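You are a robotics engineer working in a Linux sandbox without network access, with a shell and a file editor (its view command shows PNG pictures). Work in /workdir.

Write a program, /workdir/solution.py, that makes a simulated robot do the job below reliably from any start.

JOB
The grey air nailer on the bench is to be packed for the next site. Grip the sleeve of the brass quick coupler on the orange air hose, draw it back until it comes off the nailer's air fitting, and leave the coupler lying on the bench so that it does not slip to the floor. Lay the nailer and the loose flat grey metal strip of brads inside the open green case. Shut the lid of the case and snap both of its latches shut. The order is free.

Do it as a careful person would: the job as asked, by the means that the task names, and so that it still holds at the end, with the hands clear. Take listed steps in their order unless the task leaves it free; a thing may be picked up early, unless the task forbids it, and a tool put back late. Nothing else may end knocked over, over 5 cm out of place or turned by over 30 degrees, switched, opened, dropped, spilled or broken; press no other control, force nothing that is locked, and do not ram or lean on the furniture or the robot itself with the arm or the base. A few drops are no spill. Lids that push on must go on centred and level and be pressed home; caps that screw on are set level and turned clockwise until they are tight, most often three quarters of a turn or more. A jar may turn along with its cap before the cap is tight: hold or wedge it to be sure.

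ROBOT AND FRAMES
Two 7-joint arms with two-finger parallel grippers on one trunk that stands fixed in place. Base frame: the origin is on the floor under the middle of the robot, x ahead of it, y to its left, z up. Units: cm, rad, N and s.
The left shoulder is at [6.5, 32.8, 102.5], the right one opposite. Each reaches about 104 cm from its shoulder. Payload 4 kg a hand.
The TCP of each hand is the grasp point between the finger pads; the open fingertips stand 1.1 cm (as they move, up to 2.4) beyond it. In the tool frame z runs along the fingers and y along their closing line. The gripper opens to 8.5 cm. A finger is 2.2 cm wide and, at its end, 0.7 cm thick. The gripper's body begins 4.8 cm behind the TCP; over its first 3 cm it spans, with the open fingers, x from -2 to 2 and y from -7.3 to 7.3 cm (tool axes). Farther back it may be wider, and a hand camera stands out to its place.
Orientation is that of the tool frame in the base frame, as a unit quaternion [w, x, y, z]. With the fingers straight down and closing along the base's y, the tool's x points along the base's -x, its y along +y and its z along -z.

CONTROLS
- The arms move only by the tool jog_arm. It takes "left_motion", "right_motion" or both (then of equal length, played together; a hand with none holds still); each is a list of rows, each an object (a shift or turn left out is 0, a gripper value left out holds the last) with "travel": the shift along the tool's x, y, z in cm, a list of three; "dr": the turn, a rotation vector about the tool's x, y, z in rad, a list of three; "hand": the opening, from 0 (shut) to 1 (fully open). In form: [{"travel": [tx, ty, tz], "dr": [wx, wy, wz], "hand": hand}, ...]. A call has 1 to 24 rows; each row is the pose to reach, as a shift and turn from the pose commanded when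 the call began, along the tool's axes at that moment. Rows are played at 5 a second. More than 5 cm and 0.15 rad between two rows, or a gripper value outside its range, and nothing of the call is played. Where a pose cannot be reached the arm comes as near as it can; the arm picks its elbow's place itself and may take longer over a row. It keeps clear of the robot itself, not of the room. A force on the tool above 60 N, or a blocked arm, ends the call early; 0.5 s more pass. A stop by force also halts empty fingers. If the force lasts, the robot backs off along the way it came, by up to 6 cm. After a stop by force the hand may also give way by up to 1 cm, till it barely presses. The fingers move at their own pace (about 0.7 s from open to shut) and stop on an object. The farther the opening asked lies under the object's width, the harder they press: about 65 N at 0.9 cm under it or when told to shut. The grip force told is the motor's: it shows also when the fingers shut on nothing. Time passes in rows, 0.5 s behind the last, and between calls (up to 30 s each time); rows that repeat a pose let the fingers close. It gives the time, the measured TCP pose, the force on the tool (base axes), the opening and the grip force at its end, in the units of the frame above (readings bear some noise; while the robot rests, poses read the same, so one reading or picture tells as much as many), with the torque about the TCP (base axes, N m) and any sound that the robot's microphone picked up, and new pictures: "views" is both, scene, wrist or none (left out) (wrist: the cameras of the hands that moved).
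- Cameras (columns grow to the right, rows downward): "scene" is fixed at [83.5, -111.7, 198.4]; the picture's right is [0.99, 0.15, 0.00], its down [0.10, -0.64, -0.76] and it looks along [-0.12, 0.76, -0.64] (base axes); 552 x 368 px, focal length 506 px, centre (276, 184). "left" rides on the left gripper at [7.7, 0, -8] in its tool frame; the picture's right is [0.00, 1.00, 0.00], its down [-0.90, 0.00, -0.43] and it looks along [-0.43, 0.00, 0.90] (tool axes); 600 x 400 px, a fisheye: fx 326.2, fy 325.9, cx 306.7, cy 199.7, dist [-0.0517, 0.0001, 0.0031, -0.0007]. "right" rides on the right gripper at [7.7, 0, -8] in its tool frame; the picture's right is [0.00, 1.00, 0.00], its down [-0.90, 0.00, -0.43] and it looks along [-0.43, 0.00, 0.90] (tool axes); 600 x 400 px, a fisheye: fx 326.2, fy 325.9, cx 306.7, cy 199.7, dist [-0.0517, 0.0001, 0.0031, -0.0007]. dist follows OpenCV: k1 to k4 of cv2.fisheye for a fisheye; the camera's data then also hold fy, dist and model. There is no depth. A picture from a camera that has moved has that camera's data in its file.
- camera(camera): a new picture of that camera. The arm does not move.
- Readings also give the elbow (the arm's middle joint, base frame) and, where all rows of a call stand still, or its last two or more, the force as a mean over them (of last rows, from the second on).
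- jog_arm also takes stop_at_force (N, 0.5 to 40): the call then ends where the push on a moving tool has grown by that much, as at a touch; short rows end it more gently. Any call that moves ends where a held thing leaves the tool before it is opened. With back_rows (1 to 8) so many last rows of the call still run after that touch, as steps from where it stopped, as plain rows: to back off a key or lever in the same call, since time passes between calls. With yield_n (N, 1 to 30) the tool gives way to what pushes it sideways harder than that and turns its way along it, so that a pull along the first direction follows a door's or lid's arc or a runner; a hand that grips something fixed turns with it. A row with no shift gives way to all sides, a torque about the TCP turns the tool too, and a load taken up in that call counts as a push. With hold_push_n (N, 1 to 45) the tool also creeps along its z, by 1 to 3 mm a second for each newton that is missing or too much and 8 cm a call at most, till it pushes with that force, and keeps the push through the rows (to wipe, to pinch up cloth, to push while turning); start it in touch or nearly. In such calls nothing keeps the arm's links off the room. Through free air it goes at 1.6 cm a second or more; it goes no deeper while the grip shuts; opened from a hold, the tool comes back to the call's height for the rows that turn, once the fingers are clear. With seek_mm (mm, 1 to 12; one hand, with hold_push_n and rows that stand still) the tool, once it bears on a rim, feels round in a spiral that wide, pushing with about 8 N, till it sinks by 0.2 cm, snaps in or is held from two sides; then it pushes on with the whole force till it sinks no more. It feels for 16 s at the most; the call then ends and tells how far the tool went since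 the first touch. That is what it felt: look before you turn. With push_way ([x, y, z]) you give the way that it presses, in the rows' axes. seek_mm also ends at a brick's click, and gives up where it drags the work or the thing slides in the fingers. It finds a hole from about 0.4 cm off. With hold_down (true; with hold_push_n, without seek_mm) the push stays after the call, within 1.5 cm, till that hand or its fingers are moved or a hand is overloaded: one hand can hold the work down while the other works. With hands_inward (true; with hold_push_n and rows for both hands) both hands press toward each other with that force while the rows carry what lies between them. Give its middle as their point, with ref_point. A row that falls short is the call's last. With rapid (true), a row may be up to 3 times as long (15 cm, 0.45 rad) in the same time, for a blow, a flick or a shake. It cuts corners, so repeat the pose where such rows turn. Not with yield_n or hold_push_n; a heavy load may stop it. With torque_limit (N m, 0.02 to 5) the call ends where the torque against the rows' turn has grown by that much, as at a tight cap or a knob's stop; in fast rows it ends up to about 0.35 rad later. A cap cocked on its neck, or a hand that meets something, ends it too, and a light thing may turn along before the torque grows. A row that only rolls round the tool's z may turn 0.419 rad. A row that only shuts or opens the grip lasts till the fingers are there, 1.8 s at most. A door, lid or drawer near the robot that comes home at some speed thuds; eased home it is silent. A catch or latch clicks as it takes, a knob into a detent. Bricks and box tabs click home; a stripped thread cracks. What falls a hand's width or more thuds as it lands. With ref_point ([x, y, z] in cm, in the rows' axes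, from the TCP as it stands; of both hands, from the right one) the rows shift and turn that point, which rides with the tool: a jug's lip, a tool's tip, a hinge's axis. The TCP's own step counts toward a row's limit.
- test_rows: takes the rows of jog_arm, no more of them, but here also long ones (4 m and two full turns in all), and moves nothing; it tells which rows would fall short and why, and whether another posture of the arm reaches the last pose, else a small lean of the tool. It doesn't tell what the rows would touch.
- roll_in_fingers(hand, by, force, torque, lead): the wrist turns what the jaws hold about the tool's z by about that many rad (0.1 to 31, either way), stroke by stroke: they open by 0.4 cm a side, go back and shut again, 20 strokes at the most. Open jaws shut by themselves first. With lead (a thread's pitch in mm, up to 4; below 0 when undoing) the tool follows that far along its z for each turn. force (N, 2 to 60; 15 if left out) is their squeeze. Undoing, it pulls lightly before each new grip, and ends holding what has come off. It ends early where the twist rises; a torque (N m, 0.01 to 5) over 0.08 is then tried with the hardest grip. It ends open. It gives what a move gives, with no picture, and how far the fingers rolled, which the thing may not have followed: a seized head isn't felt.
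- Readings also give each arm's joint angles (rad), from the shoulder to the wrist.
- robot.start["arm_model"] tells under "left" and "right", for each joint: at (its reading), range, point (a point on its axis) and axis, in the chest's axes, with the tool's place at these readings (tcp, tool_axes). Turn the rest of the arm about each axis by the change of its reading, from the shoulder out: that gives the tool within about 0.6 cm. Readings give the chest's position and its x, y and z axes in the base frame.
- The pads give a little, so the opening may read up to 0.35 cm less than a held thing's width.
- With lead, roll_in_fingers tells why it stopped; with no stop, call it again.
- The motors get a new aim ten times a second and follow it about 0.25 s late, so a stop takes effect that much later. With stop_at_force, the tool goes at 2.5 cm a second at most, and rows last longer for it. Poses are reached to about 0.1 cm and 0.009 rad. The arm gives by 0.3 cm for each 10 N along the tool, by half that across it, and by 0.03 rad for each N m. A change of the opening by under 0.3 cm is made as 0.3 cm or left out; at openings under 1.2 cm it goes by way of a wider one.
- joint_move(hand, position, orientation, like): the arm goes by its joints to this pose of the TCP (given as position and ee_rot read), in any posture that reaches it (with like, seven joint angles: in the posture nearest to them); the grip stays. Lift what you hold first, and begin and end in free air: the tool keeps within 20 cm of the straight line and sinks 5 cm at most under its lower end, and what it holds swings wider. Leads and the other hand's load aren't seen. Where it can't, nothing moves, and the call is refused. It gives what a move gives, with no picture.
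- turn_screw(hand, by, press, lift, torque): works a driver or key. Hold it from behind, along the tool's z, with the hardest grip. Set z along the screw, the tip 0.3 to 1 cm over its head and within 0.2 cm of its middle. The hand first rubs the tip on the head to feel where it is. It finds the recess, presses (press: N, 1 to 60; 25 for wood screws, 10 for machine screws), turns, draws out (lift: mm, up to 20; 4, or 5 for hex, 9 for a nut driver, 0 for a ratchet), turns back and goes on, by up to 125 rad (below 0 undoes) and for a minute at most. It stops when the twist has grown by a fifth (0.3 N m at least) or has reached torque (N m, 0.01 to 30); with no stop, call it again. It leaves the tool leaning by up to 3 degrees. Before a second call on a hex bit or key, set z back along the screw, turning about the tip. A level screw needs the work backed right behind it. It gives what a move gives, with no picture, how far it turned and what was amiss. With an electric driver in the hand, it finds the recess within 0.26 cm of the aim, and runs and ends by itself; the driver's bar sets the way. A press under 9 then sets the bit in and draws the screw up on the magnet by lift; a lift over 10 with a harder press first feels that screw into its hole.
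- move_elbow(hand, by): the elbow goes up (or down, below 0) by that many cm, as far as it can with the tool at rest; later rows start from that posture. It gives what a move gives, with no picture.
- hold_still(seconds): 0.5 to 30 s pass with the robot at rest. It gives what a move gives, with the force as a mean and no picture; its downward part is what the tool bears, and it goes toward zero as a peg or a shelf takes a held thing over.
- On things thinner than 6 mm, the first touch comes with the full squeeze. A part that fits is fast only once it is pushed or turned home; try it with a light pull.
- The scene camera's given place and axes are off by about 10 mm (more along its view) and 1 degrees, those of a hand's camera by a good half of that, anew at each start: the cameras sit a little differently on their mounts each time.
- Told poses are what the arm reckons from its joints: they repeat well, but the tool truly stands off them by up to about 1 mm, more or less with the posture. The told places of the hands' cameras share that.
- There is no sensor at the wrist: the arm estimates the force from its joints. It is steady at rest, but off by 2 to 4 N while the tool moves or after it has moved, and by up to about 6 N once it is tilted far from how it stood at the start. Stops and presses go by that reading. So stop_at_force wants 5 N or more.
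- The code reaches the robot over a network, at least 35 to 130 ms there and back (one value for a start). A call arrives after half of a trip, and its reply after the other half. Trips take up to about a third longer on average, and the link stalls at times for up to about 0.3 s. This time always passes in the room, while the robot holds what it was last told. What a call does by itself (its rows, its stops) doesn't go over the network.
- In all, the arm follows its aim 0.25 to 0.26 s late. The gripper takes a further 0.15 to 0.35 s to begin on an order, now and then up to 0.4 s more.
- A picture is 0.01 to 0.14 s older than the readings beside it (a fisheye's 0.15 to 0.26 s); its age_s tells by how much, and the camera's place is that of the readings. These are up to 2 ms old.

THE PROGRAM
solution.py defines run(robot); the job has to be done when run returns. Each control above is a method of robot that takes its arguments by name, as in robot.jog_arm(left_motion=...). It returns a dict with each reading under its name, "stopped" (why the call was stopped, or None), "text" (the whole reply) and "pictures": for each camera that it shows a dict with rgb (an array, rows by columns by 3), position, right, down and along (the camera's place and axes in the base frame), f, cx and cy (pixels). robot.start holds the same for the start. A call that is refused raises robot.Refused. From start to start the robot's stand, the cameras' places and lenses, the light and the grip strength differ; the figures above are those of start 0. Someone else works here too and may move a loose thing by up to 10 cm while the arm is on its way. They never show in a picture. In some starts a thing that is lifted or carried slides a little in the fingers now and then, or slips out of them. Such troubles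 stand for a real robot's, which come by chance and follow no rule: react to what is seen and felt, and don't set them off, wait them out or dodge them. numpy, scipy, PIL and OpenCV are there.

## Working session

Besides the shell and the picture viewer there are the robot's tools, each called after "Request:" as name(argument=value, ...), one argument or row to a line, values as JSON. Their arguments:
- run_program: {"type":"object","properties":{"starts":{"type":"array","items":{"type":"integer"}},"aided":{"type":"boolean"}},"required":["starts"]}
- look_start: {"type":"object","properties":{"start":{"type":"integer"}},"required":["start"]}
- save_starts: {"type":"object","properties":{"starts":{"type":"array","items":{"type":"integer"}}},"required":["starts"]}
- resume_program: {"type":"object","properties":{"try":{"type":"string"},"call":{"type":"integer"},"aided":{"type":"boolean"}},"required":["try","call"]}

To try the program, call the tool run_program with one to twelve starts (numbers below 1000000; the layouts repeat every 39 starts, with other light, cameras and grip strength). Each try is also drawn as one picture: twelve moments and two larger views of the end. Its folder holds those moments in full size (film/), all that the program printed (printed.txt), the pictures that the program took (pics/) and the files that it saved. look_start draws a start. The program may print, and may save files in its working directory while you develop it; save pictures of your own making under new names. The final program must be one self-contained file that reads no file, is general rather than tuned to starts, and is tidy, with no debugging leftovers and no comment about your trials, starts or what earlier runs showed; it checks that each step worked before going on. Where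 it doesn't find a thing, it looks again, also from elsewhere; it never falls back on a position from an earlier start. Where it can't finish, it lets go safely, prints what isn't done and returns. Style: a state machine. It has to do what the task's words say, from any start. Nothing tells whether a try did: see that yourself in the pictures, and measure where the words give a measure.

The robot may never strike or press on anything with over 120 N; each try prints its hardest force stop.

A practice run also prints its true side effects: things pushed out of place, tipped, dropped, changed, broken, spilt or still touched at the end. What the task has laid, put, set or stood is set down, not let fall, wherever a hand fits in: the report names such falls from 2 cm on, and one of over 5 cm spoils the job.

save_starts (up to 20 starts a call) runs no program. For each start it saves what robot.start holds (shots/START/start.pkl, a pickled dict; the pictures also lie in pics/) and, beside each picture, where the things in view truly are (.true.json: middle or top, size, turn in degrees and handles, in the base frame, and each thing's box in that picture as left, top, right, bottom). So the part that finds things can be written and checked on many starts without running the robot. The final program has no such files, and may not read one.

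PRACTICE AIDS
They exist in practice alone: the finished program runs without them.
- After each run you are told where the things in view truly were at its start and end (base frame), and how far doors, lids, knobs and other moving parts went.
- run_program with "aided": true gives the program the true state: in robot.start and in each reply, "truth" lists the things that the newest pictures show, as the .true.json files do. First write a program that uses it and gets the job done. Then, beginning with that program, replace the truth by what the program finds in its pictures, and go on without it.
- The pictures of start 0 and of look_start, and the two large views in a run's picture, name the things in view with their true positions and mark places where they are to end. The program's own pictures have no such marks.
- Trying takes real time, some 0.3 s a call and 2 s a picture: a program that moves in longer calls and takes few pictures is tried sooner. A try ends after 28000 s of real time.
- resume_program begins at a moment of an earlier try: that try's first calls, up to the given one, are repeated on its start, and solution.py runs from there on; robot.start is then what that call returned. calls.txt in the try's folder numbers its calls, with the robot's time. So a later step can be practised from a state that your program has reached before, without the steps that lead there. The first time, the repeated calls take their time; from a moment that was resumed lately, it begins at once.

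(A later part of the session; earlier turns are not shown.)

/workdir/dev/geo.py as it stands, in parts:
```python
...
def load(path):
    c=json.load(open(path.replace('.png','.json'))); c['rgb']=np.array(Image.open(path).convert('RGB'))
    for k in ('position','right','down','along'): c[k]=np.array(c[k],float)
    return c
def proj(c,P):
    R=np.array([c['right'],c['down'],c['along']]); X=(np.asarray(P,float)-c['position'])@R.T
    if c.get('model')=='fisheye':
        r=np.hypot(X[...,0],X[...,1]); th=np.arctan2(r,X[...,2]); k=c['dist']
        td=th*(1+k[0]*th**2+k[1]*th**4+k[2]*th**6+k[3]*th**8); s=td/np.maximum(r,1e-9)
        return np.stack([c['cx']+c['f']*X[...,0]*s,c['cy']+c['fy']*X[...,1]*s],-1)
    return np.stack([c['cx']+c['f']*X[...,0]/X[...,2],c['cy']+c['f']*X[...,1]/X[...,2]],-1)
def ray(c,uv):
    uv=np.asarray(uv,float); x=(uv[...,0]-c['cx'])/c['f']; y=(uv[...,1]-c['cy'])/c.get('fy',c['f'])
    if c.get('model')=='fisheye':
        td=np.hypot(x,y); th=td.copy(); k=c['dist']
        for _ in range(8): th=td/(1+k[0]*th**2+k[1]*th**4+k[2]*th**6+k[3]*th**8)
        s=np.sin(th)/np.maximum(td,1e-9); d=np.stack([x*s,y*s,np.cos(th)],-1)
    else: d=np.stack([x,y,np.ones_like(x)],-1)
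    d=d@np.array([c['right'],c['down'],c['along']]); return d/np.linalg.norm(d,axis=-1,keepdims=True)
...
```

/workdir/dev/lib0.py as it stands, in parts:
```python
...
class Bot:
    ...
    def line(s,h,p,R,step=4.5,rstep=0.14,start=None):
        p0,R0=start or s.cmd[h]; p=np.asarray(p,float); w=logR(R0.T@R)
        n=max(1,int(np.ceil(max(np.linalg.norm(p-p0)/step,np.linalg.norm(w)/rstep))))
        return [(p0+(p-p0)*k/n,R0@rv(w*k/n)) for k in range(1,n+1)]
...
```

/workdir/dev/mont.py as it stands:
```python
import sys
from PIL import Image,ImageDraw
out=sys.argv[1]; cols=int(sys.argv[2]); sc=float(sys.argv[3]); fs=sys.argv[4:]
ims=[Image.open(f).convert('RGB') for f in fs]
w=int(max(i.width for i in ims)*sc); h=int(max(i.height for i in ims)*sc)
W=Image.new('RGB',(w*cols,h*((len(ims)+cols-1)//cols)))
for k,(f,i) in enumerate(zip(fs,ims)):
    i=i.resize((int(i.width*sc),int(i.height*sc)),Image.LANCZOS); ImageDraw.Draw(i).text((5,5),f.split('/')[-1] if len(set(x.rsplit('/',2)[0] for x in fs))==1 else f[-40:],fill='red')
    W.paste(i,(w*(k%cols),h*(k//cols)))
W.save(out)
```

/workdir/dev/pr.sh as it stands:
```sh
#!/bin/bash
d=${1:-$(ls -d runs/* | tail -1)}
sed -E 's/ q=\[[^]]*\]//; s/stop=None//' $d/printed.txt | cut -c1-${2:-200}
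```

Request:
resume_program(
  try="008_start1",
  call=46,
  aided=true,
)

```text
start 1: the program ran to its end; ended at 137 s after 39 calls; force stops 0; side effects: none; picture: runs/011_start1/film.png
truly, at the start (base frame, cm): air hose coupler middle [44.5, -8.5, 93.0], turned -180.0 degrees; brad nailer middle [40.5, -20.9, 93.0], turned -180.0 degrees; sanding case middle [39.5, -59.8, 94.2], turned -72.0 degrees; brad strip middle [29.0, -7.0, 90.1], turned 90.0 degrees; sanding case lid middle [57.4, -54.0, 111.7], turned to 100.0 degrees (shut 0.0, open 100.0); sanding case latch middle [22.9, -53.9, 95.7], turned to 70.0 degrees (shut 0.0, open 70.0); sanding case latch middle [29.5, -74.4, 95.7], turned to 70.0 degrees (shut 0.0, open 70.0); nailer safety nose middle [31.0, -28.0, 93.0], slid to -0.0 (shut 0.0, open 0.7); nailer trigger middle [41.2, -23.3, 93.0], slid to -0.0 (shut 0.0, open 0.7); nailer magazine cover middle [34.2, -19.4, 93.8], slid to 0.0 (shut 0.0, open 12.5); driver bit middle [69.4, -32.3, 121.5], turned -24.0 degrees; carpenter pencil middle [74.4, -43.4, 121.6], turned -88.0 degrees; carpenter pencil middle [68.5, -61.7, 121.6], turned -84.0 degrees
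truly, at the end (base frame, cm): air hose coupler middle [44.5, -8.5, 93.0], turned -180.0 degrees; brad nailer middle [40.5, -20.9, 93.0], turned -180.0 degrees; sanding case middle [39.5, -60.0, 94.2], turned -72.0 degrees; sanding case lid middle [41.9, -59.2, 99.2], turned to -0.0 degrees (shut 0.0, open 100.0); sanding case latch middle [24.8, -53.5, 98.3], turned to 0.0 degrees (shut 0.0, open 70.0); sanding case latch middle [31.6, -74.0, 98.3], turned to 0.0 degrees (shut 0.0, open 70.0); nailer safety nose middle [31.0, -28.0, 93.0], slid to -0.0 (shut 0.0, open 0.7); nailer trigger middle [41.2, -23.3, 93.0], slid to -0.0 (shut 0.0, open 0.7); nailer magazine cover middle [34.2, -19.4, 93.8], slid to 0.0 (shut 0.0, open 12.5); carpenter pencil middle [68.5, -61.7, 121.6], turned -84.0 degrees
truly, parts that move: sanding case lid turns from 0 (shut) to 100 (open) degrees: 100 at the start, -0 to 100 on the way, -0 at the end; sanding case latch turns from 0 (shut) to 70 (open) degrees: 70 at the start, 4.4 to 70 on the way, 4.4 at the end; sanding case latch turns from 0 (shut) to 70 (open) degrees: 70 at the start, 0 to 70 on the way, 0 at the end; nailer safety nose slides from 0 (shut) to 7 (open) mm: -0 at the start, -0 to -0 on the way, -0 at the end; nailer trigger slides from 0 (shut) to 7 (open) mm: -0 at the start, -0 to -0 on the way, -0 at the end; nailer magazine cover slides from 0 (shut) to 125 (open) mm: 0 at the start, 0 to 0 on the way, 0 at the end; sanding case latch turns from 0 (shut) to 70 (open) degrees: 70 at the start, -0 to 70 on the way, 0 at the end; sanding case latch turns from 0 (shut) to 70 (open) degrees: 4.4 at the start, 4.4 to 4.4 on the way, 4.4 at the end
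9]  t=125.0 right p=[25.74, -52.86, 103.04] F=[-0.1, 0.6, -0.4] T=[-0.03, -0.07, -0.18] w=5.05 g=0.1 q=[-2.07, -0.028, -1.227, 1.922, -0.021, 1.236, 2.738] stop=None
[30]  t=126.4 right p=[25.75, -52.94, 101.84] F=[0.5, -0.2, -0.2] T=[0.01, 0.11, -0.21] w=5.05 g=0.0 q=[-2.046, 0.01, -1.239, 1.951, 0.016, 1.189, 2.686] stop=stopped in row 1 (right hand): the force on the tool changed by as much as was asked; the 
[31]  t=127.1 right p=[25.91, -52.88, 101.77] F=[1.6, 1.3, 7.2] T=[0.15, -0.22, -0.07] w=5.12 g=3.2 q=[-2.046, 0.01, -1.237, 1.955, 0.01, 1.182, 2.69] stop=None
[32]  t=127.9 right p=[26.21, -52.82, 101.6] F=[3.9, 5.4, 14.5] T=[0.12, -0.39, -0.15] w=5.21 g=5.8 q=[-2.04, 0.023, -1.243, 1.957, 0.014, 1.175, 2.683] stop=None
[33]  t=129.2 right p=[26.28, -52.95, 101.38] F=[3.9, 3.0, 21.9] T=[0.46, -0.35, 0.1] w=5.33 g=12.0 q=[-2.046, 0.024, -1.239, 1.965, 0.007, 1.159, 2.693] stop=None
[34]  t=129.9 right p=[26.3, -52.95, 101.34] F=[3.4, 3.7, 24.8] T=[0.46, -0.33, 0.08] w=5.36 g=14.4 q=[-2.042, 0.028, -1.241, 1.965, 0.01, 1.157, 2.686] stop=None
[35]  t=130.9 right p=[26.32, -52.95, 101.43] F=[1.3, 5.9, 29.0] T=[0.26, -0.45, -0.28] w=5.05 g=21.6 q=[-2.042, 0.035, -1.246, 1.96, 0.016, 1.162, 2.681] stop=None
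     truth sanding case latch [24.5, -53.5, 98.3] None None 1.9
     truth sanding case latch [31.4, -74.0, 98.3] None None 0.0
      w 4.6 F [-5.21  3.06 29.  ]
[36]  t=132.6 right p=[26.31, -52.94, 101.53] F=[-1.3, 6.4, 32.2] T=[0.33, -0.62, -0.06] w=4.68 g=26.6 q=[-2.047, 0.03, -1.244, 1.958, 0.007, 1.166, 2.691] stop=None
     >> ['heard: click']
     truth sanding case latch [24.6, -53.5, 98.3] None None -0.0
     truth sanding case latch [31.4, -74.0, 98.3] None None 0.0
      w 4.2 F [-6.49  0.74 32.2 ]
[37]  t=135.1 right p=[26.33, -53.06, 101.86] F=[0.2, -0.2, -0.4] T=[0.08, -0.05, -0.18] w=4.71 g=0.1 q=[-2.058, 0.012, -1.234, 1.951, -0.012, 1.176, 2.717] stop=None
[38]  t=136.1 right p=[25.41, -52.74, 106.63] F=[-0.7, -0.3, -1.0] T=[0.05, -0.13, -0.25] w=4.71 g=0.2 q=[-2.056, -0.108, -1.134, 1.831, -0.077, 1.367, 2.819] stop=None
     truth sanding case [39.5, -60.0, 94.2] -72.0 0 None
     truth sanding case lid [41.9, -59.2, 99.2] None None -0.0
     truth sanding case latch [24.8, -53.5, 98.3] None None 0.0
     truth sanding case latch [31.6, -74.0, 98.3] None None 0.0
[39]  t=137.0 right p=[25.51, -52.69, 113.56] F=[-0.5, 0.2, -1.2] T=[-0.01, -0.05, -0.18] w=4.71 g=0.1 q=[-2.065, -0.15, -1.077, 1.623, -0.108, 1.597, 2.871] stop=None
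```

```bash
cd /workdir; dev/pr.sh runs/011_start1 220 | sed -n '18,62p'; ls runs/011_start1/pics | grep png | tr '\n' ' '
```

```text
     truth sanding case latch [31.4, -73.8, 98.2] None None 4.4
[12]  t=97.2 right p=[20.35, -77.35, 104.52] F=[-0.7, -0.1, -0.7] T=[0.17, -0.01, 0.0] w=0.0 g=44.7 
   posture right cost=3.7 err=0.000 marg=0.43 clr=13.3 mv=0.39 end=[-2.3   0.12 -1.59  1.95  0.13  1.2   2.55]
   route [array([-1.54,  0.61, -1.08,  1.2 ,  0.53,  1.62,  2.46])]
[13] jmove t=100.2 right p=[15.97, -67.25, 133.74] F=[-1.4, 0.9, 0.7] T=[0.13, 0.06, -0.12] w=0.0 g=44.5 
      wanted [-0.03 -0.55  0.73  1.35  0.29  1.45  1.76]
[14] jmove t=103.2 right p=[31.85, -66.11, 125.63] F=[-1.4, 0.5, -1.6] T=[-0.01, -0.14, -0.01] w=0.0 g=44.9 
      wanted [-0.78  0.03 -0.17  1.27  0.41  1.53  2.11]
[15] jmove t=106.5 right p=[32.37, -73.52, 108.0] F=[0.2, -1.4, -0.6] T=[0.17, 0.02, 0.03] w=0.0 g=45.0 
      wanted [-1.54  0.61 -1.08  1.2   0.53  1.62  2.46]
[16]  t=108.1 right p=[32.4, -73.5, 108.01] F=[0.1, -1.2, -0.2] T=[0.15, 0.01, -0.01] w=5.05 g=0.0 
[17]  t=109.0 right p=[32.45, -73.46, 103.01] F=[-0.2, 0.0, -0.5] T=[0.07, -0.03, -0.04] w=5.05 g=0.1 
[18]  t=110.5 right p=[32.46, -73.46, 101.85] F=[0.0, -1.0, -0.2] T=[0.19, -0.03, -0.18] w=5.05 g=0.2 stop=stopped in row 1 (right hand): the force on the tool changed by as much as was asked; the 
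[19]  t=111.2 right p=[32.57, -73.42, 101.76] F=[0.3, -0.3, 6.4] T=[0.31, -0.25, -0.2] w=5.08 g=1.0 
[20]  t=112.0 right p=[32.76, -73.35, 101.67] F=[3.1, -0.1, 10.9] T=[0.2, -0.22, -0.16] w=5.12 g=4.0 
[21]  t=112.7 right p=[33.01, -73.28, 101.54] F=[5.1, 0.2, 14.9] T=[0.37, -0.54, -0.21] w=5.21 g=6.7 
[22]  t=114.3 right p=[33.1, -73.22, 101.41] F=[5.5, 2.7, 19.2] T=[0.35, -0.68, -0.21] w=5.21 g=12.4 
[23]  t=115.2 right p=[33.0, -73.25, 101.55] F=[3.8, 3.2, 21.5] T=[0.56, -0.82, -0.19] w=4.87 g=13.8 
     truth sanding case latch [31.3, -73.8, 98.2] None None 3.8
      w 4.6 F [-1.87  4.6  21.5 ]
[24]  t=117.5 right p=[32.71, -73.36, 101.97] F=[-1.8, 3.7, 29.2] T=[0.18, -0.6, -0.25] w=3.63 g=22.7 
     truth sanding case latch [24.6, -53.3, 98.2] None None 4.4
     truth sanding case latch [31.4, -73.8, 98.3] None None 1.6
      w 4.2 F [-4.08 -0.57 29.2 ]
[25]  t=118.5 right p=[32.95, -73.3, 101.81] F=[1.5, 3.9, 25.4] T=[0.29, -0.74, -0.26] w=4.09 g=13.3 
     >> ['heard: click']
     truth sanding case latch [31.5, -73.8, 98.3] None None -0.0
      w 3.8 F [-3.25  2.63 25.4 ]
[26]  t=121.0 right p=[32.83, -73.43, 101.97] F=[-1.1, -0.1, -1.7] T=[0.06, -0.16, -0.15] w=4.37 g=0.0 
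[27]  t=122.1 right p=[32.33, -73.53, 106.28] F=[0.2, 0.2, -1.0] T=[0.03, 0.07, -0.18] w=4.37 g=0.2 
     truth sanding case [39.5, -59.9, 94.2] -72.0 0 None
     truth sanding case lid [41.9, -59.1, 99.2] None None -0.0
     truth sanding case latch [24.6, -53.3, 98.2] None None 4.4
     truth sanding case latch [31.5, -73.8, 98.3] None None 0.0
[28]  t=124.0 right p=[25.82, -52.92, 107.97] F=[0.7, 0.5, -1.7] T=[0.02, 0.0, -0.13] w=5.05 g=0.0 
[29]  t=125.0 right p=[25.74, -52.86, 103.04] F=[-0.1, 0.6, -0.4] T=[-0.03, -0.07, -0.18] w=5.05 g=0.1 
[30]  t=126.4 right p=[25.75, -52.94, 101.84] F=[0.5, -0.2, -0.2] T=[0.01, 0.11, -0.21] w=5.05 g=0.0 stop=stopped in row 1 (right hand): the force on the tool changed by as much as was asked; the 
[31]  t=127.1 right p=[25.91, -52.88, 101.77] F=[1.6, 1.3, 7.2] T=[0.15, -0.22, -0.07] w=5.12 g=3.2 
[32]  t=127.9 right p=[26.21, -52.82, 101.6] F=[3.9, 5.4, 14.5] T=[0.12, -0.39, -0.15] w=5.21 g=5.8 
[33]  t=129.2 right p=[26.28, -52.95, 101.38] F=[3.9, 3.0, 21.9] T=[0.46, -0.35, 0.1] w=5.33 g=12.0 
[34]  t=129.9 right p=[26.3, -52.95, 101.34] F=[3.4, 3.7, 24.8] T=[0.46, -0.33, 0.08] w=5.36 g=14.4 
[35]  t=130.9 right p=[26.32, -52.95, 101.43] F=[1.3, 5.9, 29.0] T=[0.26, -0.45, -0.28] w=5.05 g=21.6 
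     truth sanding case latch [24.5, -53.5, 98.3] None None 1.9
     truth sanding case latch [31.4, -74.0, 98.3] None None 0.0
      w 4.6 F [-5.21  3.06 29.  ]
060_right.png 068_right.png 073_right.png 080_right.png 081_right.png 088_right.png 090_right.png 091_right.png 093_right.png 095_right.png 096_right.png 103_right.png 104_right.png 106_right.png 108_right.png 108_scene.png 
```

```bash
cd /workdir; P=runs/011_start1/pics; python3 dev/mont.py view/m.png 3 1.0 $P/060_right.png $P/068_right.png $P/080_right.png $P/081_right.png $P/088_right.png $P/091_right.png $P/093_right.png $P/106_right.png $P/108_right.png
```

```text
(no output)
```

View /workdir/view/m.png

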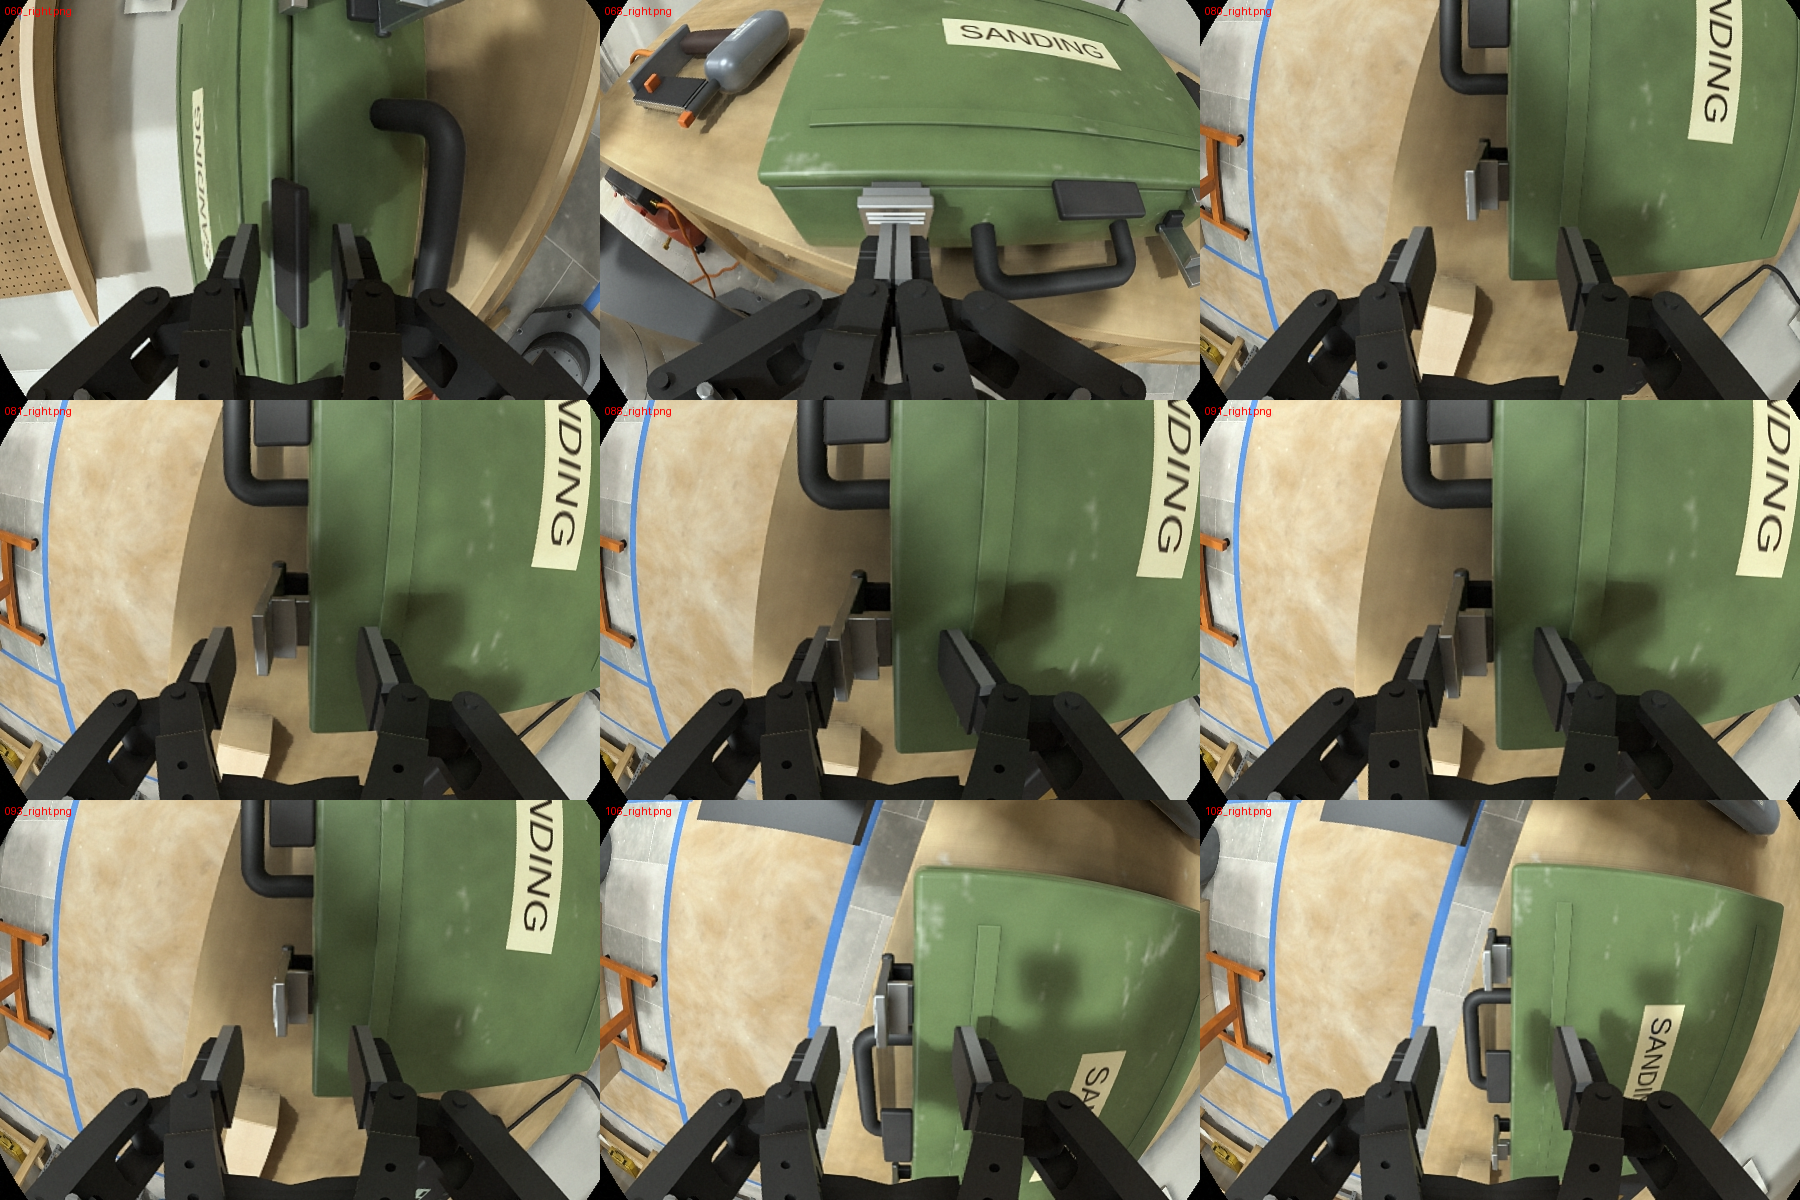

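```bash
cd /workdir; for r in 003 004 005; do echo $r; ls runs/${r}_start1/pics | grep png | tr '\n' ' '; echo; done; python3 - <<'EOF'
import pickle,numpy as np
s=pickle.load(open('shots/0/start.pkl','rb'))
print(s.keys()); print(s['arm_model']['right']); print({k:v for k,v in s['pictures']['right'].items() if k!='rgb'})
EOF
P=runs/003_start1/pics; python3 dev/mont.py view/m.png 4 0.75 $(ls $P/*right.png)
```

```text
003
000_left.png 000_right.png 000_scene.png 001_right.png 002_right.png 003_right.png 005_right.png 006_right.png 008_right.png 010_right.png 011_right.png 012_right.png 015_right.png 015_scene.png 
004
000_left.png 000_right.png 000_scene.png 003_right.png 004_right.png 006_right.png 010_left.png 010_scene.png 011_left.png 013_left.png 013_scene.png 023_left.png 023_scene.png 025_left.png 025_scene.png 027_left.png 030_left.png 031_right.png 033_right.png 033_scene.png 034_right.png 034_scene.png 036_right.png 036_scene.png 038_right.png 038_scene.png 039_left.png 
005
000_left.png 000_right.png 000_scene.png 003_right.png 004_right.png 009_right.png 010_right.png 011_right.png 012_right.png 015_right.png 017_right.png 017_scene.png 
dict_keys(['stopped', 'text', 'clock', 'left_position', 'left_ee_rot', 'left_force', 'left_torque', 'left_width', 'left_gripper_force', 'left_joint angles', 'left_elbow', 'right_position', 'right_ee_rot', 'right_force', 'right_torque', 'right_width', 'right_gripper_force', 'right_joint angles', 'right_elbow', 'chest position', 'chest axes', 'pictures', 'arm_model'])
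{'at': [2.00713, -0.69848, 1.07547, 1.61844, 0.62832, 1.84202, 2.28237], 'range': [[-3.05433, 3.05433], [-2.19911, 2.19911], [-3.05433, 3.05433], [0.03491, 2.53073], [-3.05433, 3.05433], [-2.04204, 2.04204], [-3.05433, 3.05433]], 'point': [[6.0, -33.0, -12.84], [6.49, -32.77, 0.0], [12.78, -44.76, 16.11], [18.04, -56.76, 32.58], [30.72, -41.32, 38.55], [37.37, -33.58, 41.4], [37.38, -33.57, 24.65]], 'axis': [[0.0, 0.0, 1.0], [-0.9063, -0.4227, 0.0], [-0.2718, 0.5828, -0.7658], [-0.7156, 0.4097, 0.5658], [-0.6298, -0.7287, -0.2689], [-0.7565, 0.654, -0.0005], [-0.001, -0.0004, 1.0]], 'slides': [False, False, False, False, False, False, False], 'tcp': [37.39, -33.56, 10.45], 'tool_axes': [[-1.0, 0.0013, -0.001], [0.0013, 1.0, 0.0004], [0.001, 0.0004, -1.0]]}
{'position': array([ 29.74, -33.5 , 120.92]), 'right': array([-1.e-04,  1.e+00, -9.e-04]), 'down': array([9.026e-01, 4.000e-04, 4.307e-01]), 'along': array([ 4.307e-01, -8.000e-04, -9.026e-01]), 'f': 326.2, 'cx': 306.7, 'cy': 199.7, 'fy': 325.9, 'dist': array([-0.0517,  0.0001,  0.0031, -0.0007]), 'model': 'fisheye', 'age_s': 0.207}
```

View /workdir/view/m.png

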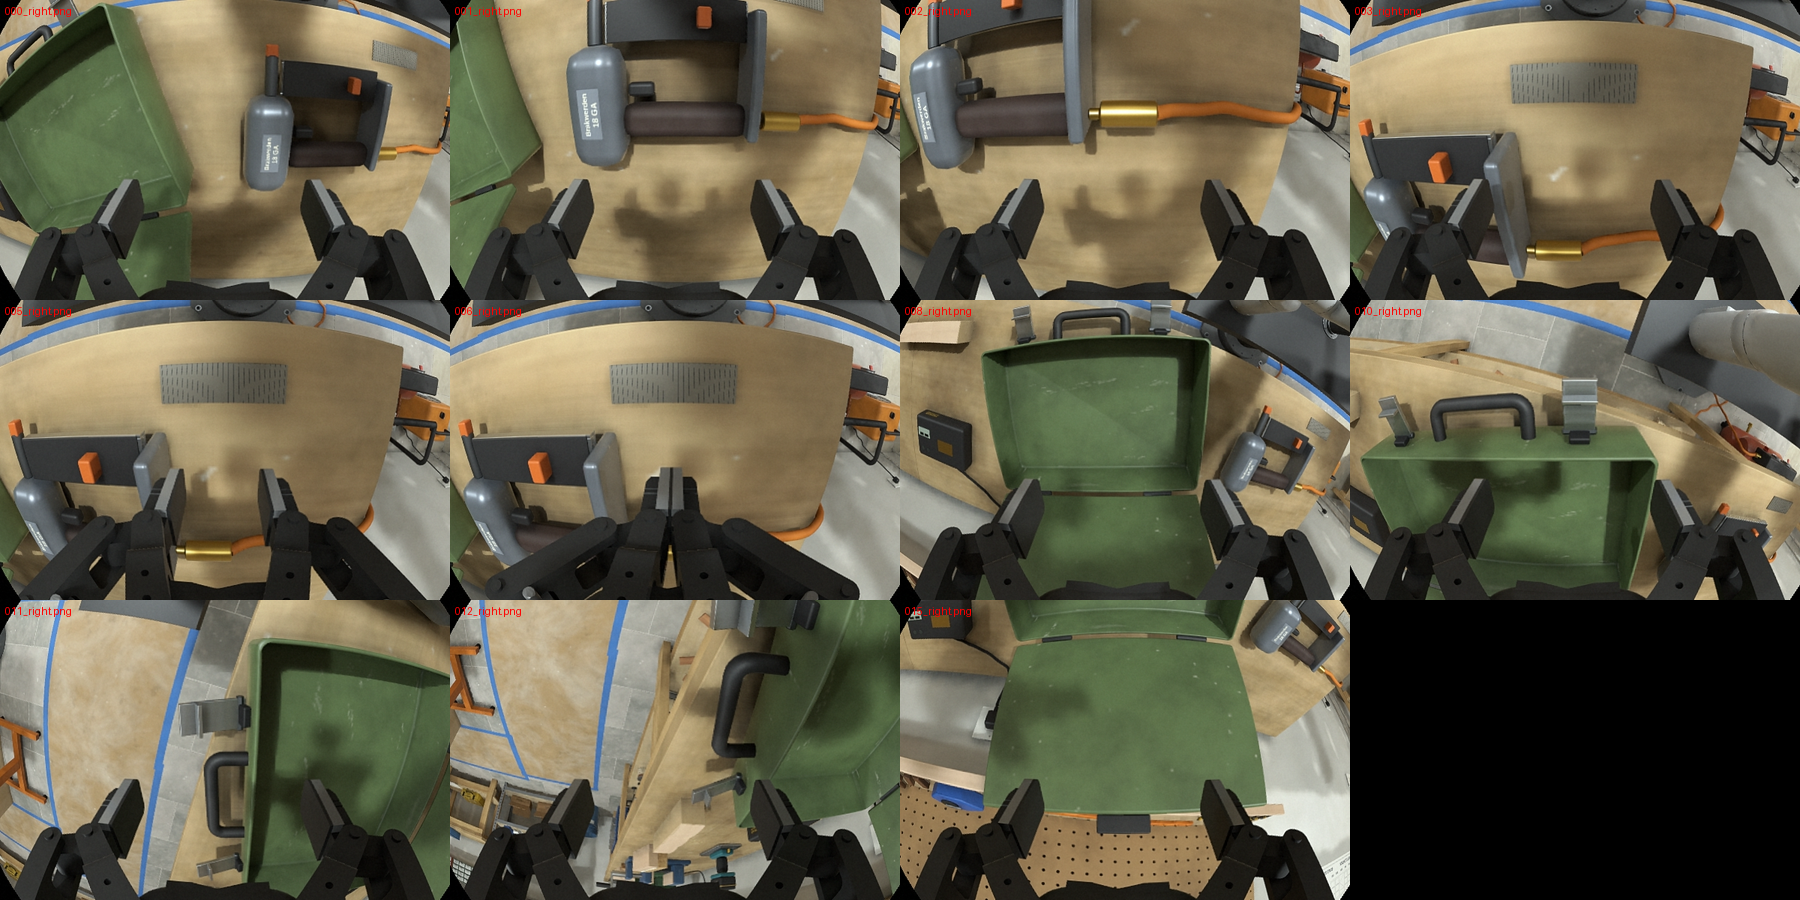

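```bash
cd /workdir; cat > dev/cal_test.py <<'EOF'
import sys,glob,time; sys.path.insert(0,'dev')
from geo import *
from scipy.optimize import least_squares
from scipy.spatial.transform import Rotation as Rot
def feats(c):
    g=cv2.cvtColor(c['rgb'],cv2.COLOR_RGB2GRAY)
    kp,d=cv2.SIFT_create(1500,contrastThreshold=0.015).detectAndCompute(g,None)
    uv=np.array([k.pt for k in kp]); R=np.array([c['right'],c['down'],c['along']]).T
    return ray(c,uv)@R,d,R,c['position']
def calib(cs):
    F=[feats(c) for c in cs]; M=[]
    for i in range(len(F)):
        for j in range(i):
            if np.linalg.norm(F[i][3]-F[j][3])<3: continue
            m=cv2.BFMatcher().knnMatch(F[i][1],F[j][1],k=2)
            m=[(a.queryIdx,a.trainIdx) for a,b in m if a.distance<0.75*b.distance]
            if m:
                m=np.array(m); M.append((i,j,F[i][0][m[:,0]],F[j][0][m[:,1]]))
    def res(x,full=False):
        Rm=Rot.from_rotvec(x[3:]).as_matrix(); out=[];P=[]
        for i,j,a,b in M:
            a=a@(F[i][2]@Rm).T; b=b@(F[j][2]@Rm).T; pa=F[i][3]+F[i][2]@x[:3]; pb=F[j][3]+F[j][2]@x[:3]
            t=pb-pa; na=np.cross(t,a); nb=np.cross(t,b)
            out.append(np.sum(na*b,1)/np.sqrt((na**2).sum(1)+(nb**2).sum(1))*326)
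            n=np.cross(a,b); s=np.sum(nb*n,1)/(n*n).sum(1); P.append(np.c_[pa+s[:,None]*a,s,np.linalg.norm(n,axis=1)])
        return (np.concatenate(out),np.concatenate(P)) if full else np.concatenate(out)
    x=np.zeros(6); r,P=res(x,True); ok=(np.abs(r)<25)&(P[:,3]>12)&(P[:,3]<200)
    for sc in (4,1.5,0.5):
        s=least_squares(lambda x:np.r_[res(x)[ok],x/[1,1,1,.02,.02,.02]*0.5],x,loss='cauchy',f_scale=sc,x_scale=[1,1,1,.02,.02,.02]); x=s.x
    r,P=res(x,True); inl=ok&(np.abs(r)<1)
    cov=np.linalg.inv(s.jac.T@s.jac)*0.3**2
    z=P[inl&(P[:,4]>0.15),2]
    print(len(r),ok.sum(),inl.sum(),'med',np.median(np.abs(r[ok])),'x',x[:3],np.degrees(x[3:]),'sd',np.sqrt(np.diag(cov))[:3],np.degrees(np.sqrt(np.diag(cov))[3:]),'bench',np.median(z[np.abs(z-90)<1]),(np.abs(z-90)<1).sum())
    return x
if __name__=='__main__':
  for r in ('003','004','005','008','011'):
    fs=sorted(glob.glob(f'runs/{r}_start1/pics/*right.png'))[:14]
    t=time.time(); calib([load(f) for f in fs]); print(r,len(fs),time.time()-t)
EOF
python3 dev/cal_test.py
```

```text
3076 498 168 med 2.3482874080164393 x [ 0.11  0.79 -1.07] [0.06 0.76 0.29] sd [0.02 0.04 0.04] [0.05 0.03 0.03] bench 90.34229509493284 20
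003 11 1.622939109802246
2213 183 49 med 5.204188978369762 x [-1.19 -0.33 -0.18] [-0.12 -0.35 -0.66] sd [0.05 0.28 0.57] [0.06 0.08 0.09] bench 89.69250309228737 9
004 9 1.0493800640106201
1514 307 101 med 3.3717375517744608 x [2.16 0.03 0.32] [ 0.17 -1.43  4.1 ] sd [0.07 0.29 0.61] [0.08 0.07 0.17] bench 89.37221506748133 11
005 9 1.3046720027923584
5181 944 165 med 5.230776596063153 x [  0.37   6.55 -13.02] [-0.52  0.34  1.19] sd [0.01 0.38 0.8 ] [0.04 0.03 0.05] bench 89.2476735583692 16
008 14 3.148578643798828
8177 3021 1857 med 0.6952832758760418 x [0.41 0.66 0.16] [-0.66  0.79 -0.48] sd [0.02 0.01 0.04] [0.03 0.03 0.03] bench 90.22662522512766 1
011 14 2.839566230773926
```

```bash
cd /workdir; python3 dev/mont.py view/m.png 4 0.75 $(for i in 1 4 7 10 13 15 17 19; do echo shots/$i/pics/000_right.png; done; for i in 0 2 3 5 6 8 9 11; do echo shots/$i/pics/000_left.png; done)
```

```text
(no output)
```

View /workdir/view/m.png

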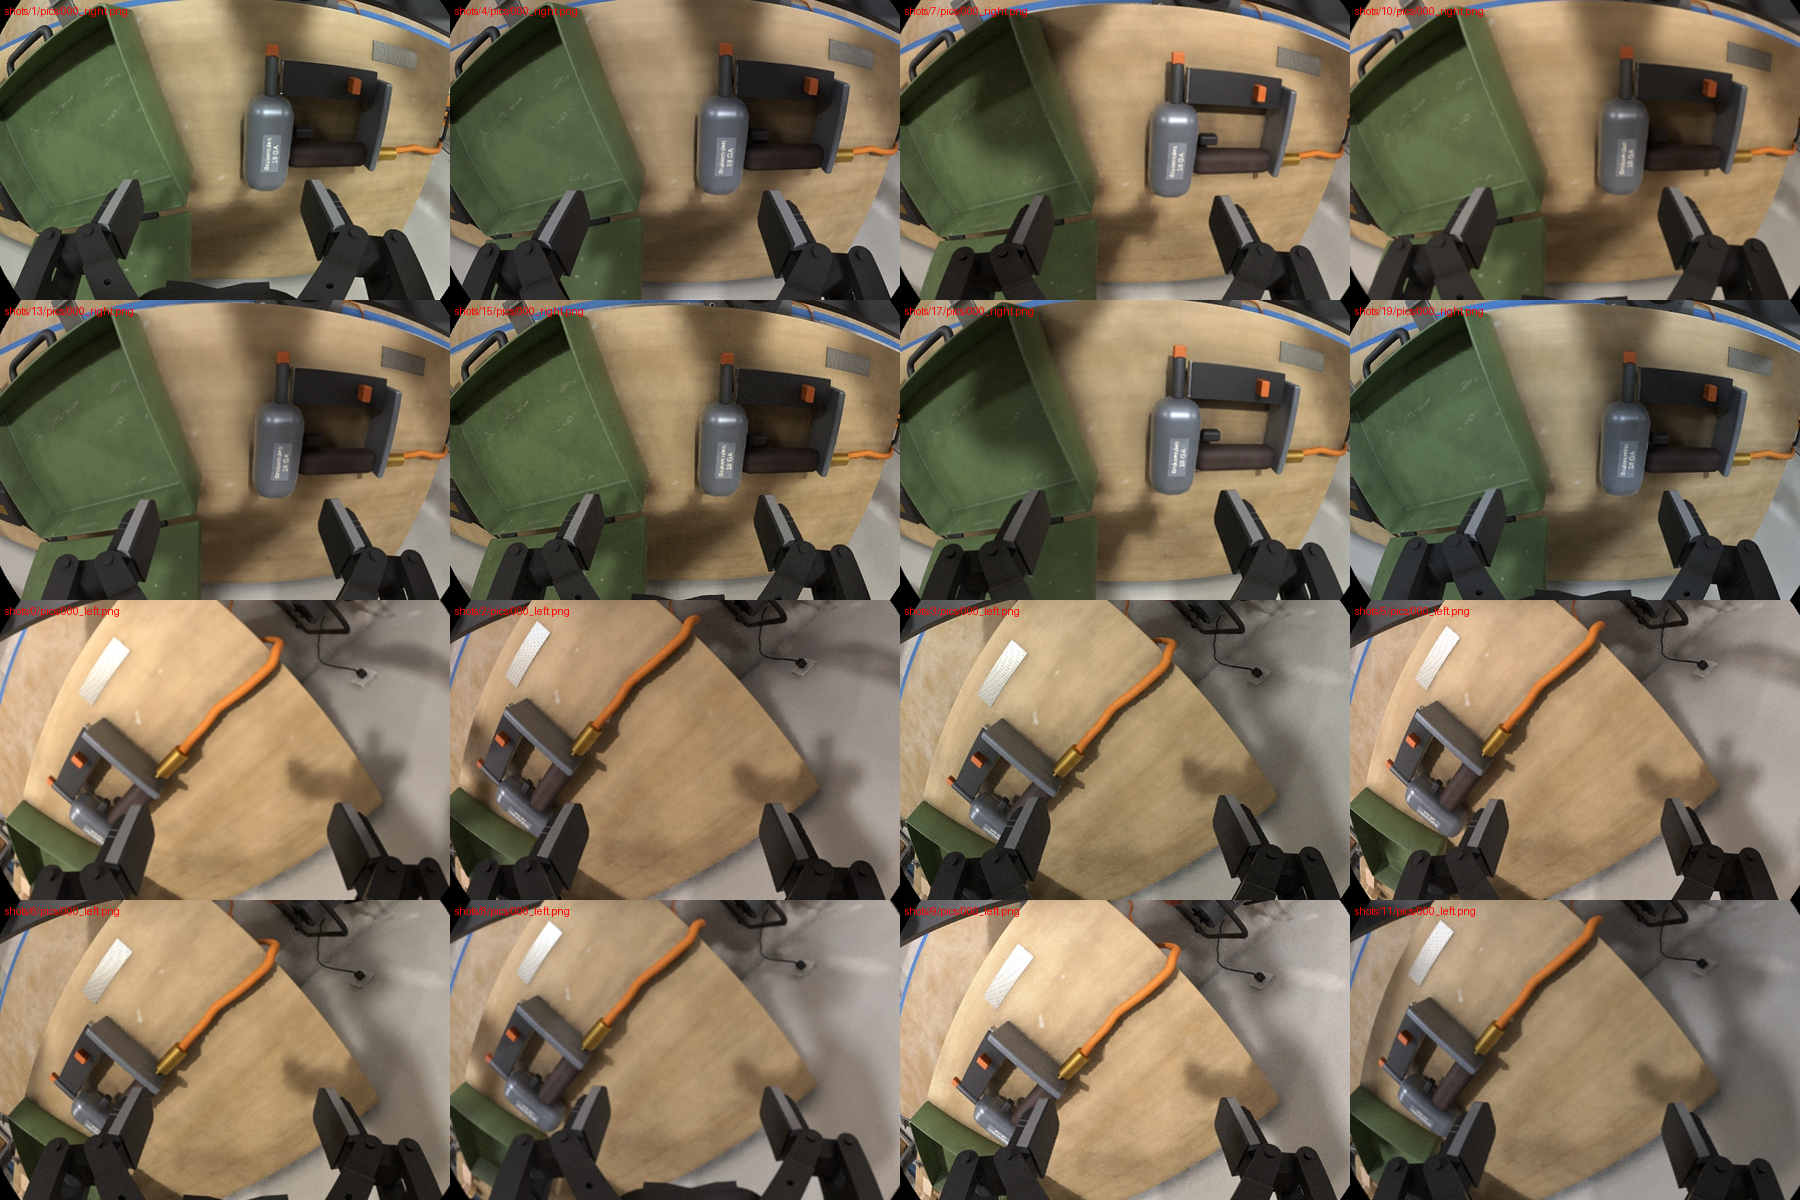

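```bash
cd /workdir; cat > dev/col.py <<'EOF'
import sys,glob; sys.path.insert(0,'dev')
from geo import *
import matplotlib; matplotlib.use('Agg'); import matplotlib.pyplot as plt
def hd(a): a=np.radians(a); return np.array([np.cos(a),np.sin(a),0])
fig,ax=plt.subplots(1,2,figsize=(18,9))
cols=dict(wood='tan',green='g',cyl='b',mag='k',handle='m',strip='c',brass='y',knob='r',shadow='brown')
for s in range(40):
  T={t['name']:t for t in json.load(open(f'shots/{s}/pics/000_scene.true.json'))['things']}
  for k,cam in enumerate(('scene','right' if s in (1,4,7,10,13,15,17,19,21,23,25) else 'left')):
    c=load(f'shots/{s}/pics/000_{cam}.png'); im=cv2.GaussianBlur(c['rgb'].astype(np.float32),(0,0),1.0)+4
    if 'brad nailer' not in T: continue
    n=T['brad nailer']; v=hd(n['yaw']); u=hd(n['yaw']-90); o=np.array(n['centre'])-4*v+2.9*u; N=lambda a,b,z:o+a*u+b*v+[0,0,z]
    cs=T['sanding case']; ex=hd(cs['yaw']); ey=hd(cs['yaw']+90); p=np.array(cs['centre'])+15.88*ey; p[2]=90; C=lambda a,b,z:p+a*ex+b*ey+[0,0,z]
    pts=dict(wood=[N(16,6,-3),N(16,-8,-3),N(-18,5,-3),N(0,-12,-3)],green=[C(-15,-20,4),C(-15,-5,4),C(-16,-12,6)]+([C(0,2.5,22),C(0,-26.5,7)] if k==0 else []),cyl=[N(-10,5,2.5)],mag=[N(-4,10.3,1)],handle=[N(2,0,1.5)],strip=[N(11,15.5,-2.8)],brass=[N(9.5,0,.5)],knob=[N(.6,10.3,2)],shadow=[N(0,5,-3)])
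    for name,P in pts.items():
        uv=proj(c,np.array(P)).round().astype(int)
        for x,y in uv:
            if 0<=x<im.shape[1] and 0<=y<im.shape[0]:
                r,g,b=im[y,x]; ax[k].plot(np.log(r/g),np.log(g/b),'o',color=cols[name],ms=2+g/30,alpha=.6)
for a in ax: a.grid(); a.set_xlim(-.5,1); a.set_ylim(-.4,1.3)
plt.tight_layout(); plt.savefig('view/m.png',dpi=80)
EOF
python3 dev/col.py
```

```text
Traceback (most recent call last):
  File "/workdir/dev/col.py", line 3, in <module>
    import matplotlib; matplotlib.use('Agg'); import matplotlib.pyplot as plt
    ^^^^^^^^^^^^^^^^^
ModuleNotFoundError: No module named 'matplotlib'
```

View /workdir/view/m.png

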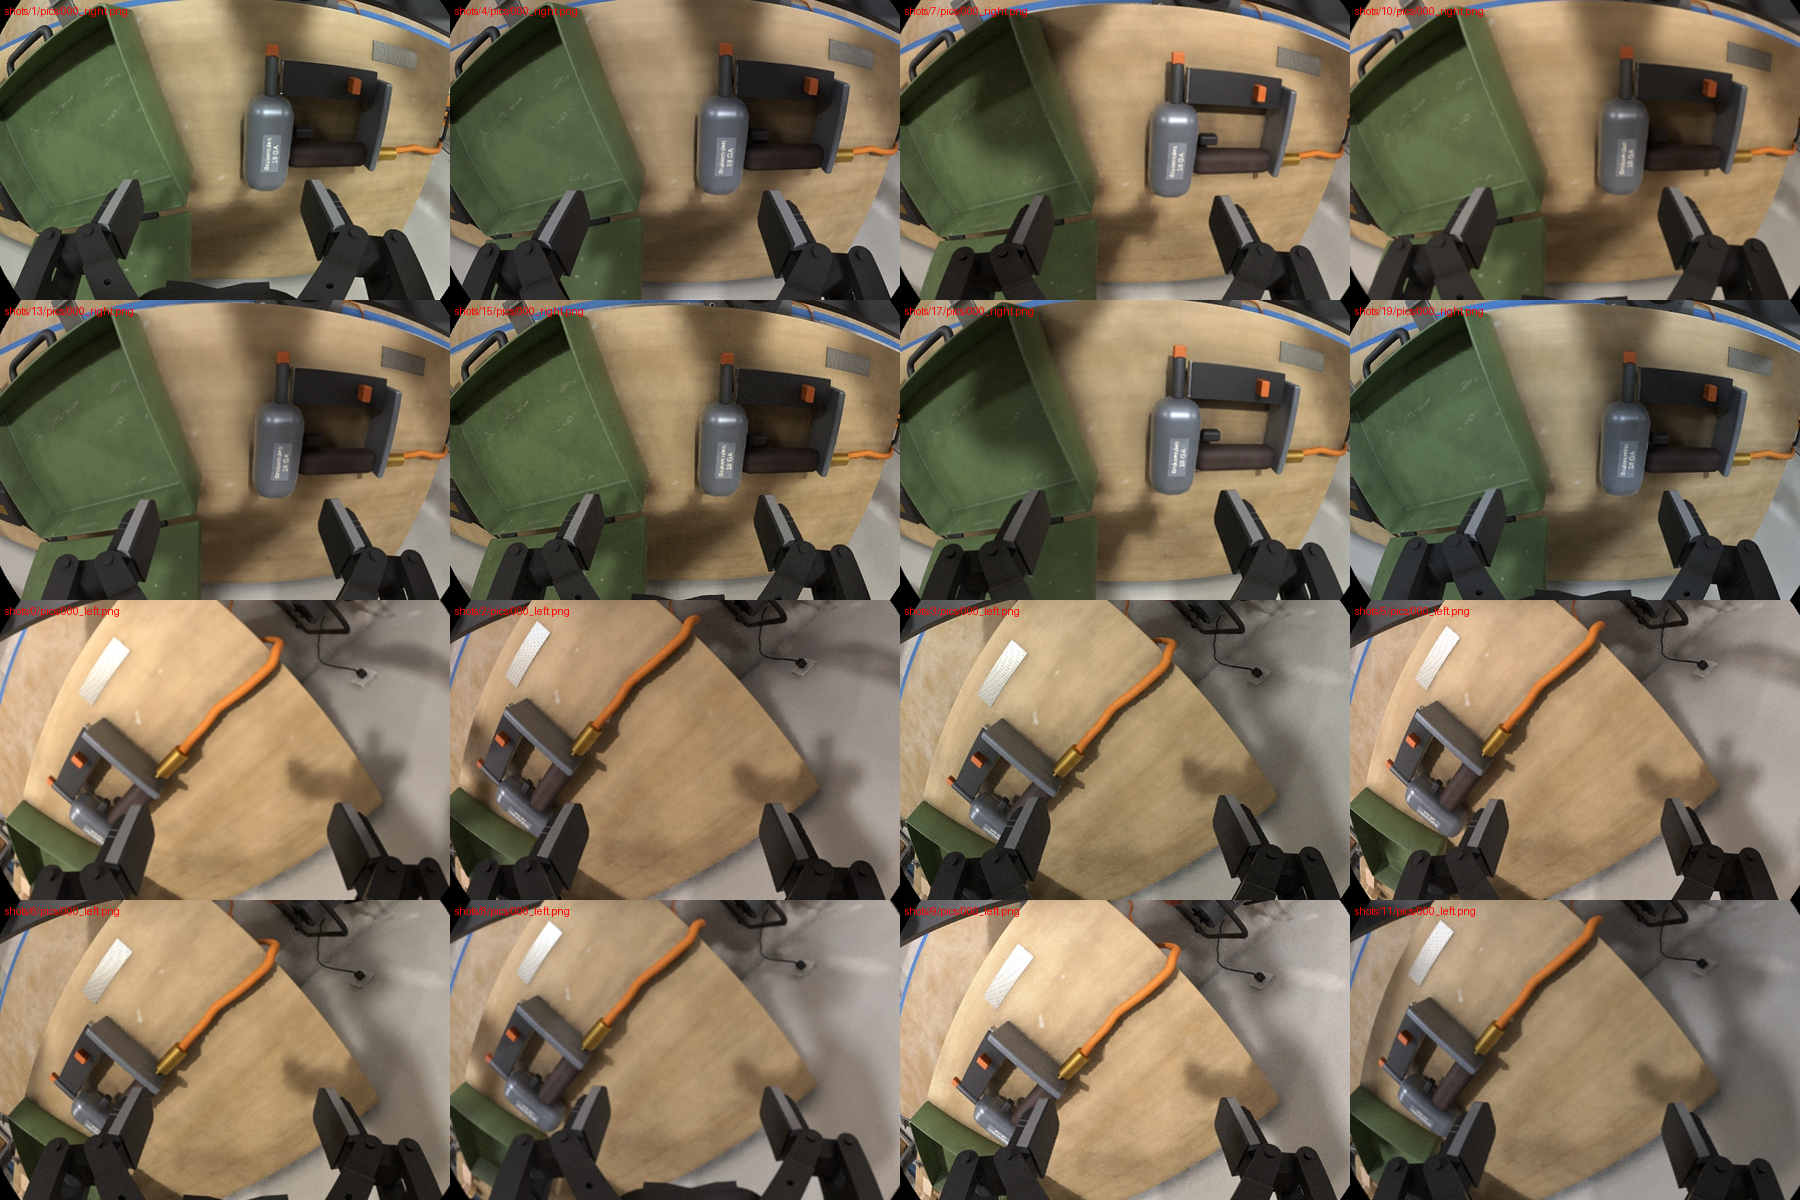

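```bash
cd /workdir; python3 - <<'EOF'
s=open('dev/col.py').read()
s=s.replace("import matplotlib; matplotlib.use('Agg'); import matplotlib.pyplot as plt\n","")
s=s.replace("fig,ax=plt.subplots(1,2,figsize=(18,9))","W=[np.full((800,750,3),255,np.uint8) for _ in range(2)]; XY=lambda a,b:(int((a+.5)*500),int((1.25-b)*500))\nfor w in W:\n  for t in np.arange(-.4,1.3,.2): cv2.line(w,XY(t,-1),XY(t,2),(220,220,220) if abs(t)>.01 else (0,0,0)); cv2.line(w,XY(-1,t),XY(2,t),(220,220,220) if abs(t)>.01 else (0,0,0))")
s=s.replace("cols=dict(wood='tan',green='g',cyl='b',mag='k',handle='m',strip='c',brass='y',knob='r',shadow='brown')","cols=dict(wood=(210,180,140),green=(0,160,0),cyl=(0,0,255),mag=(0,0,0),handle=(255,0,255),strip=(0,200,200),brass=(220,220,0),knob=(255,0,0),shadow=(130,60,0))")
s=s.replace("ax[k].plot(np.log(r/g),np.log(g/b),'o',color=cols[name],ms=2+g/30,alpha=.6)","cv2.circle(W[k],XY(np.log(r/g),np.log(g/b)),int(2+g/60),cols[name],-1)")
s=s[:s.index("for a in ax")]+"Image.fromarray(np.hstack(W)).save('view/m.png')\n"
open('dev/col.py','w').write(s)
EOF
python3 dev/col.py
```

```text
(no output)
```

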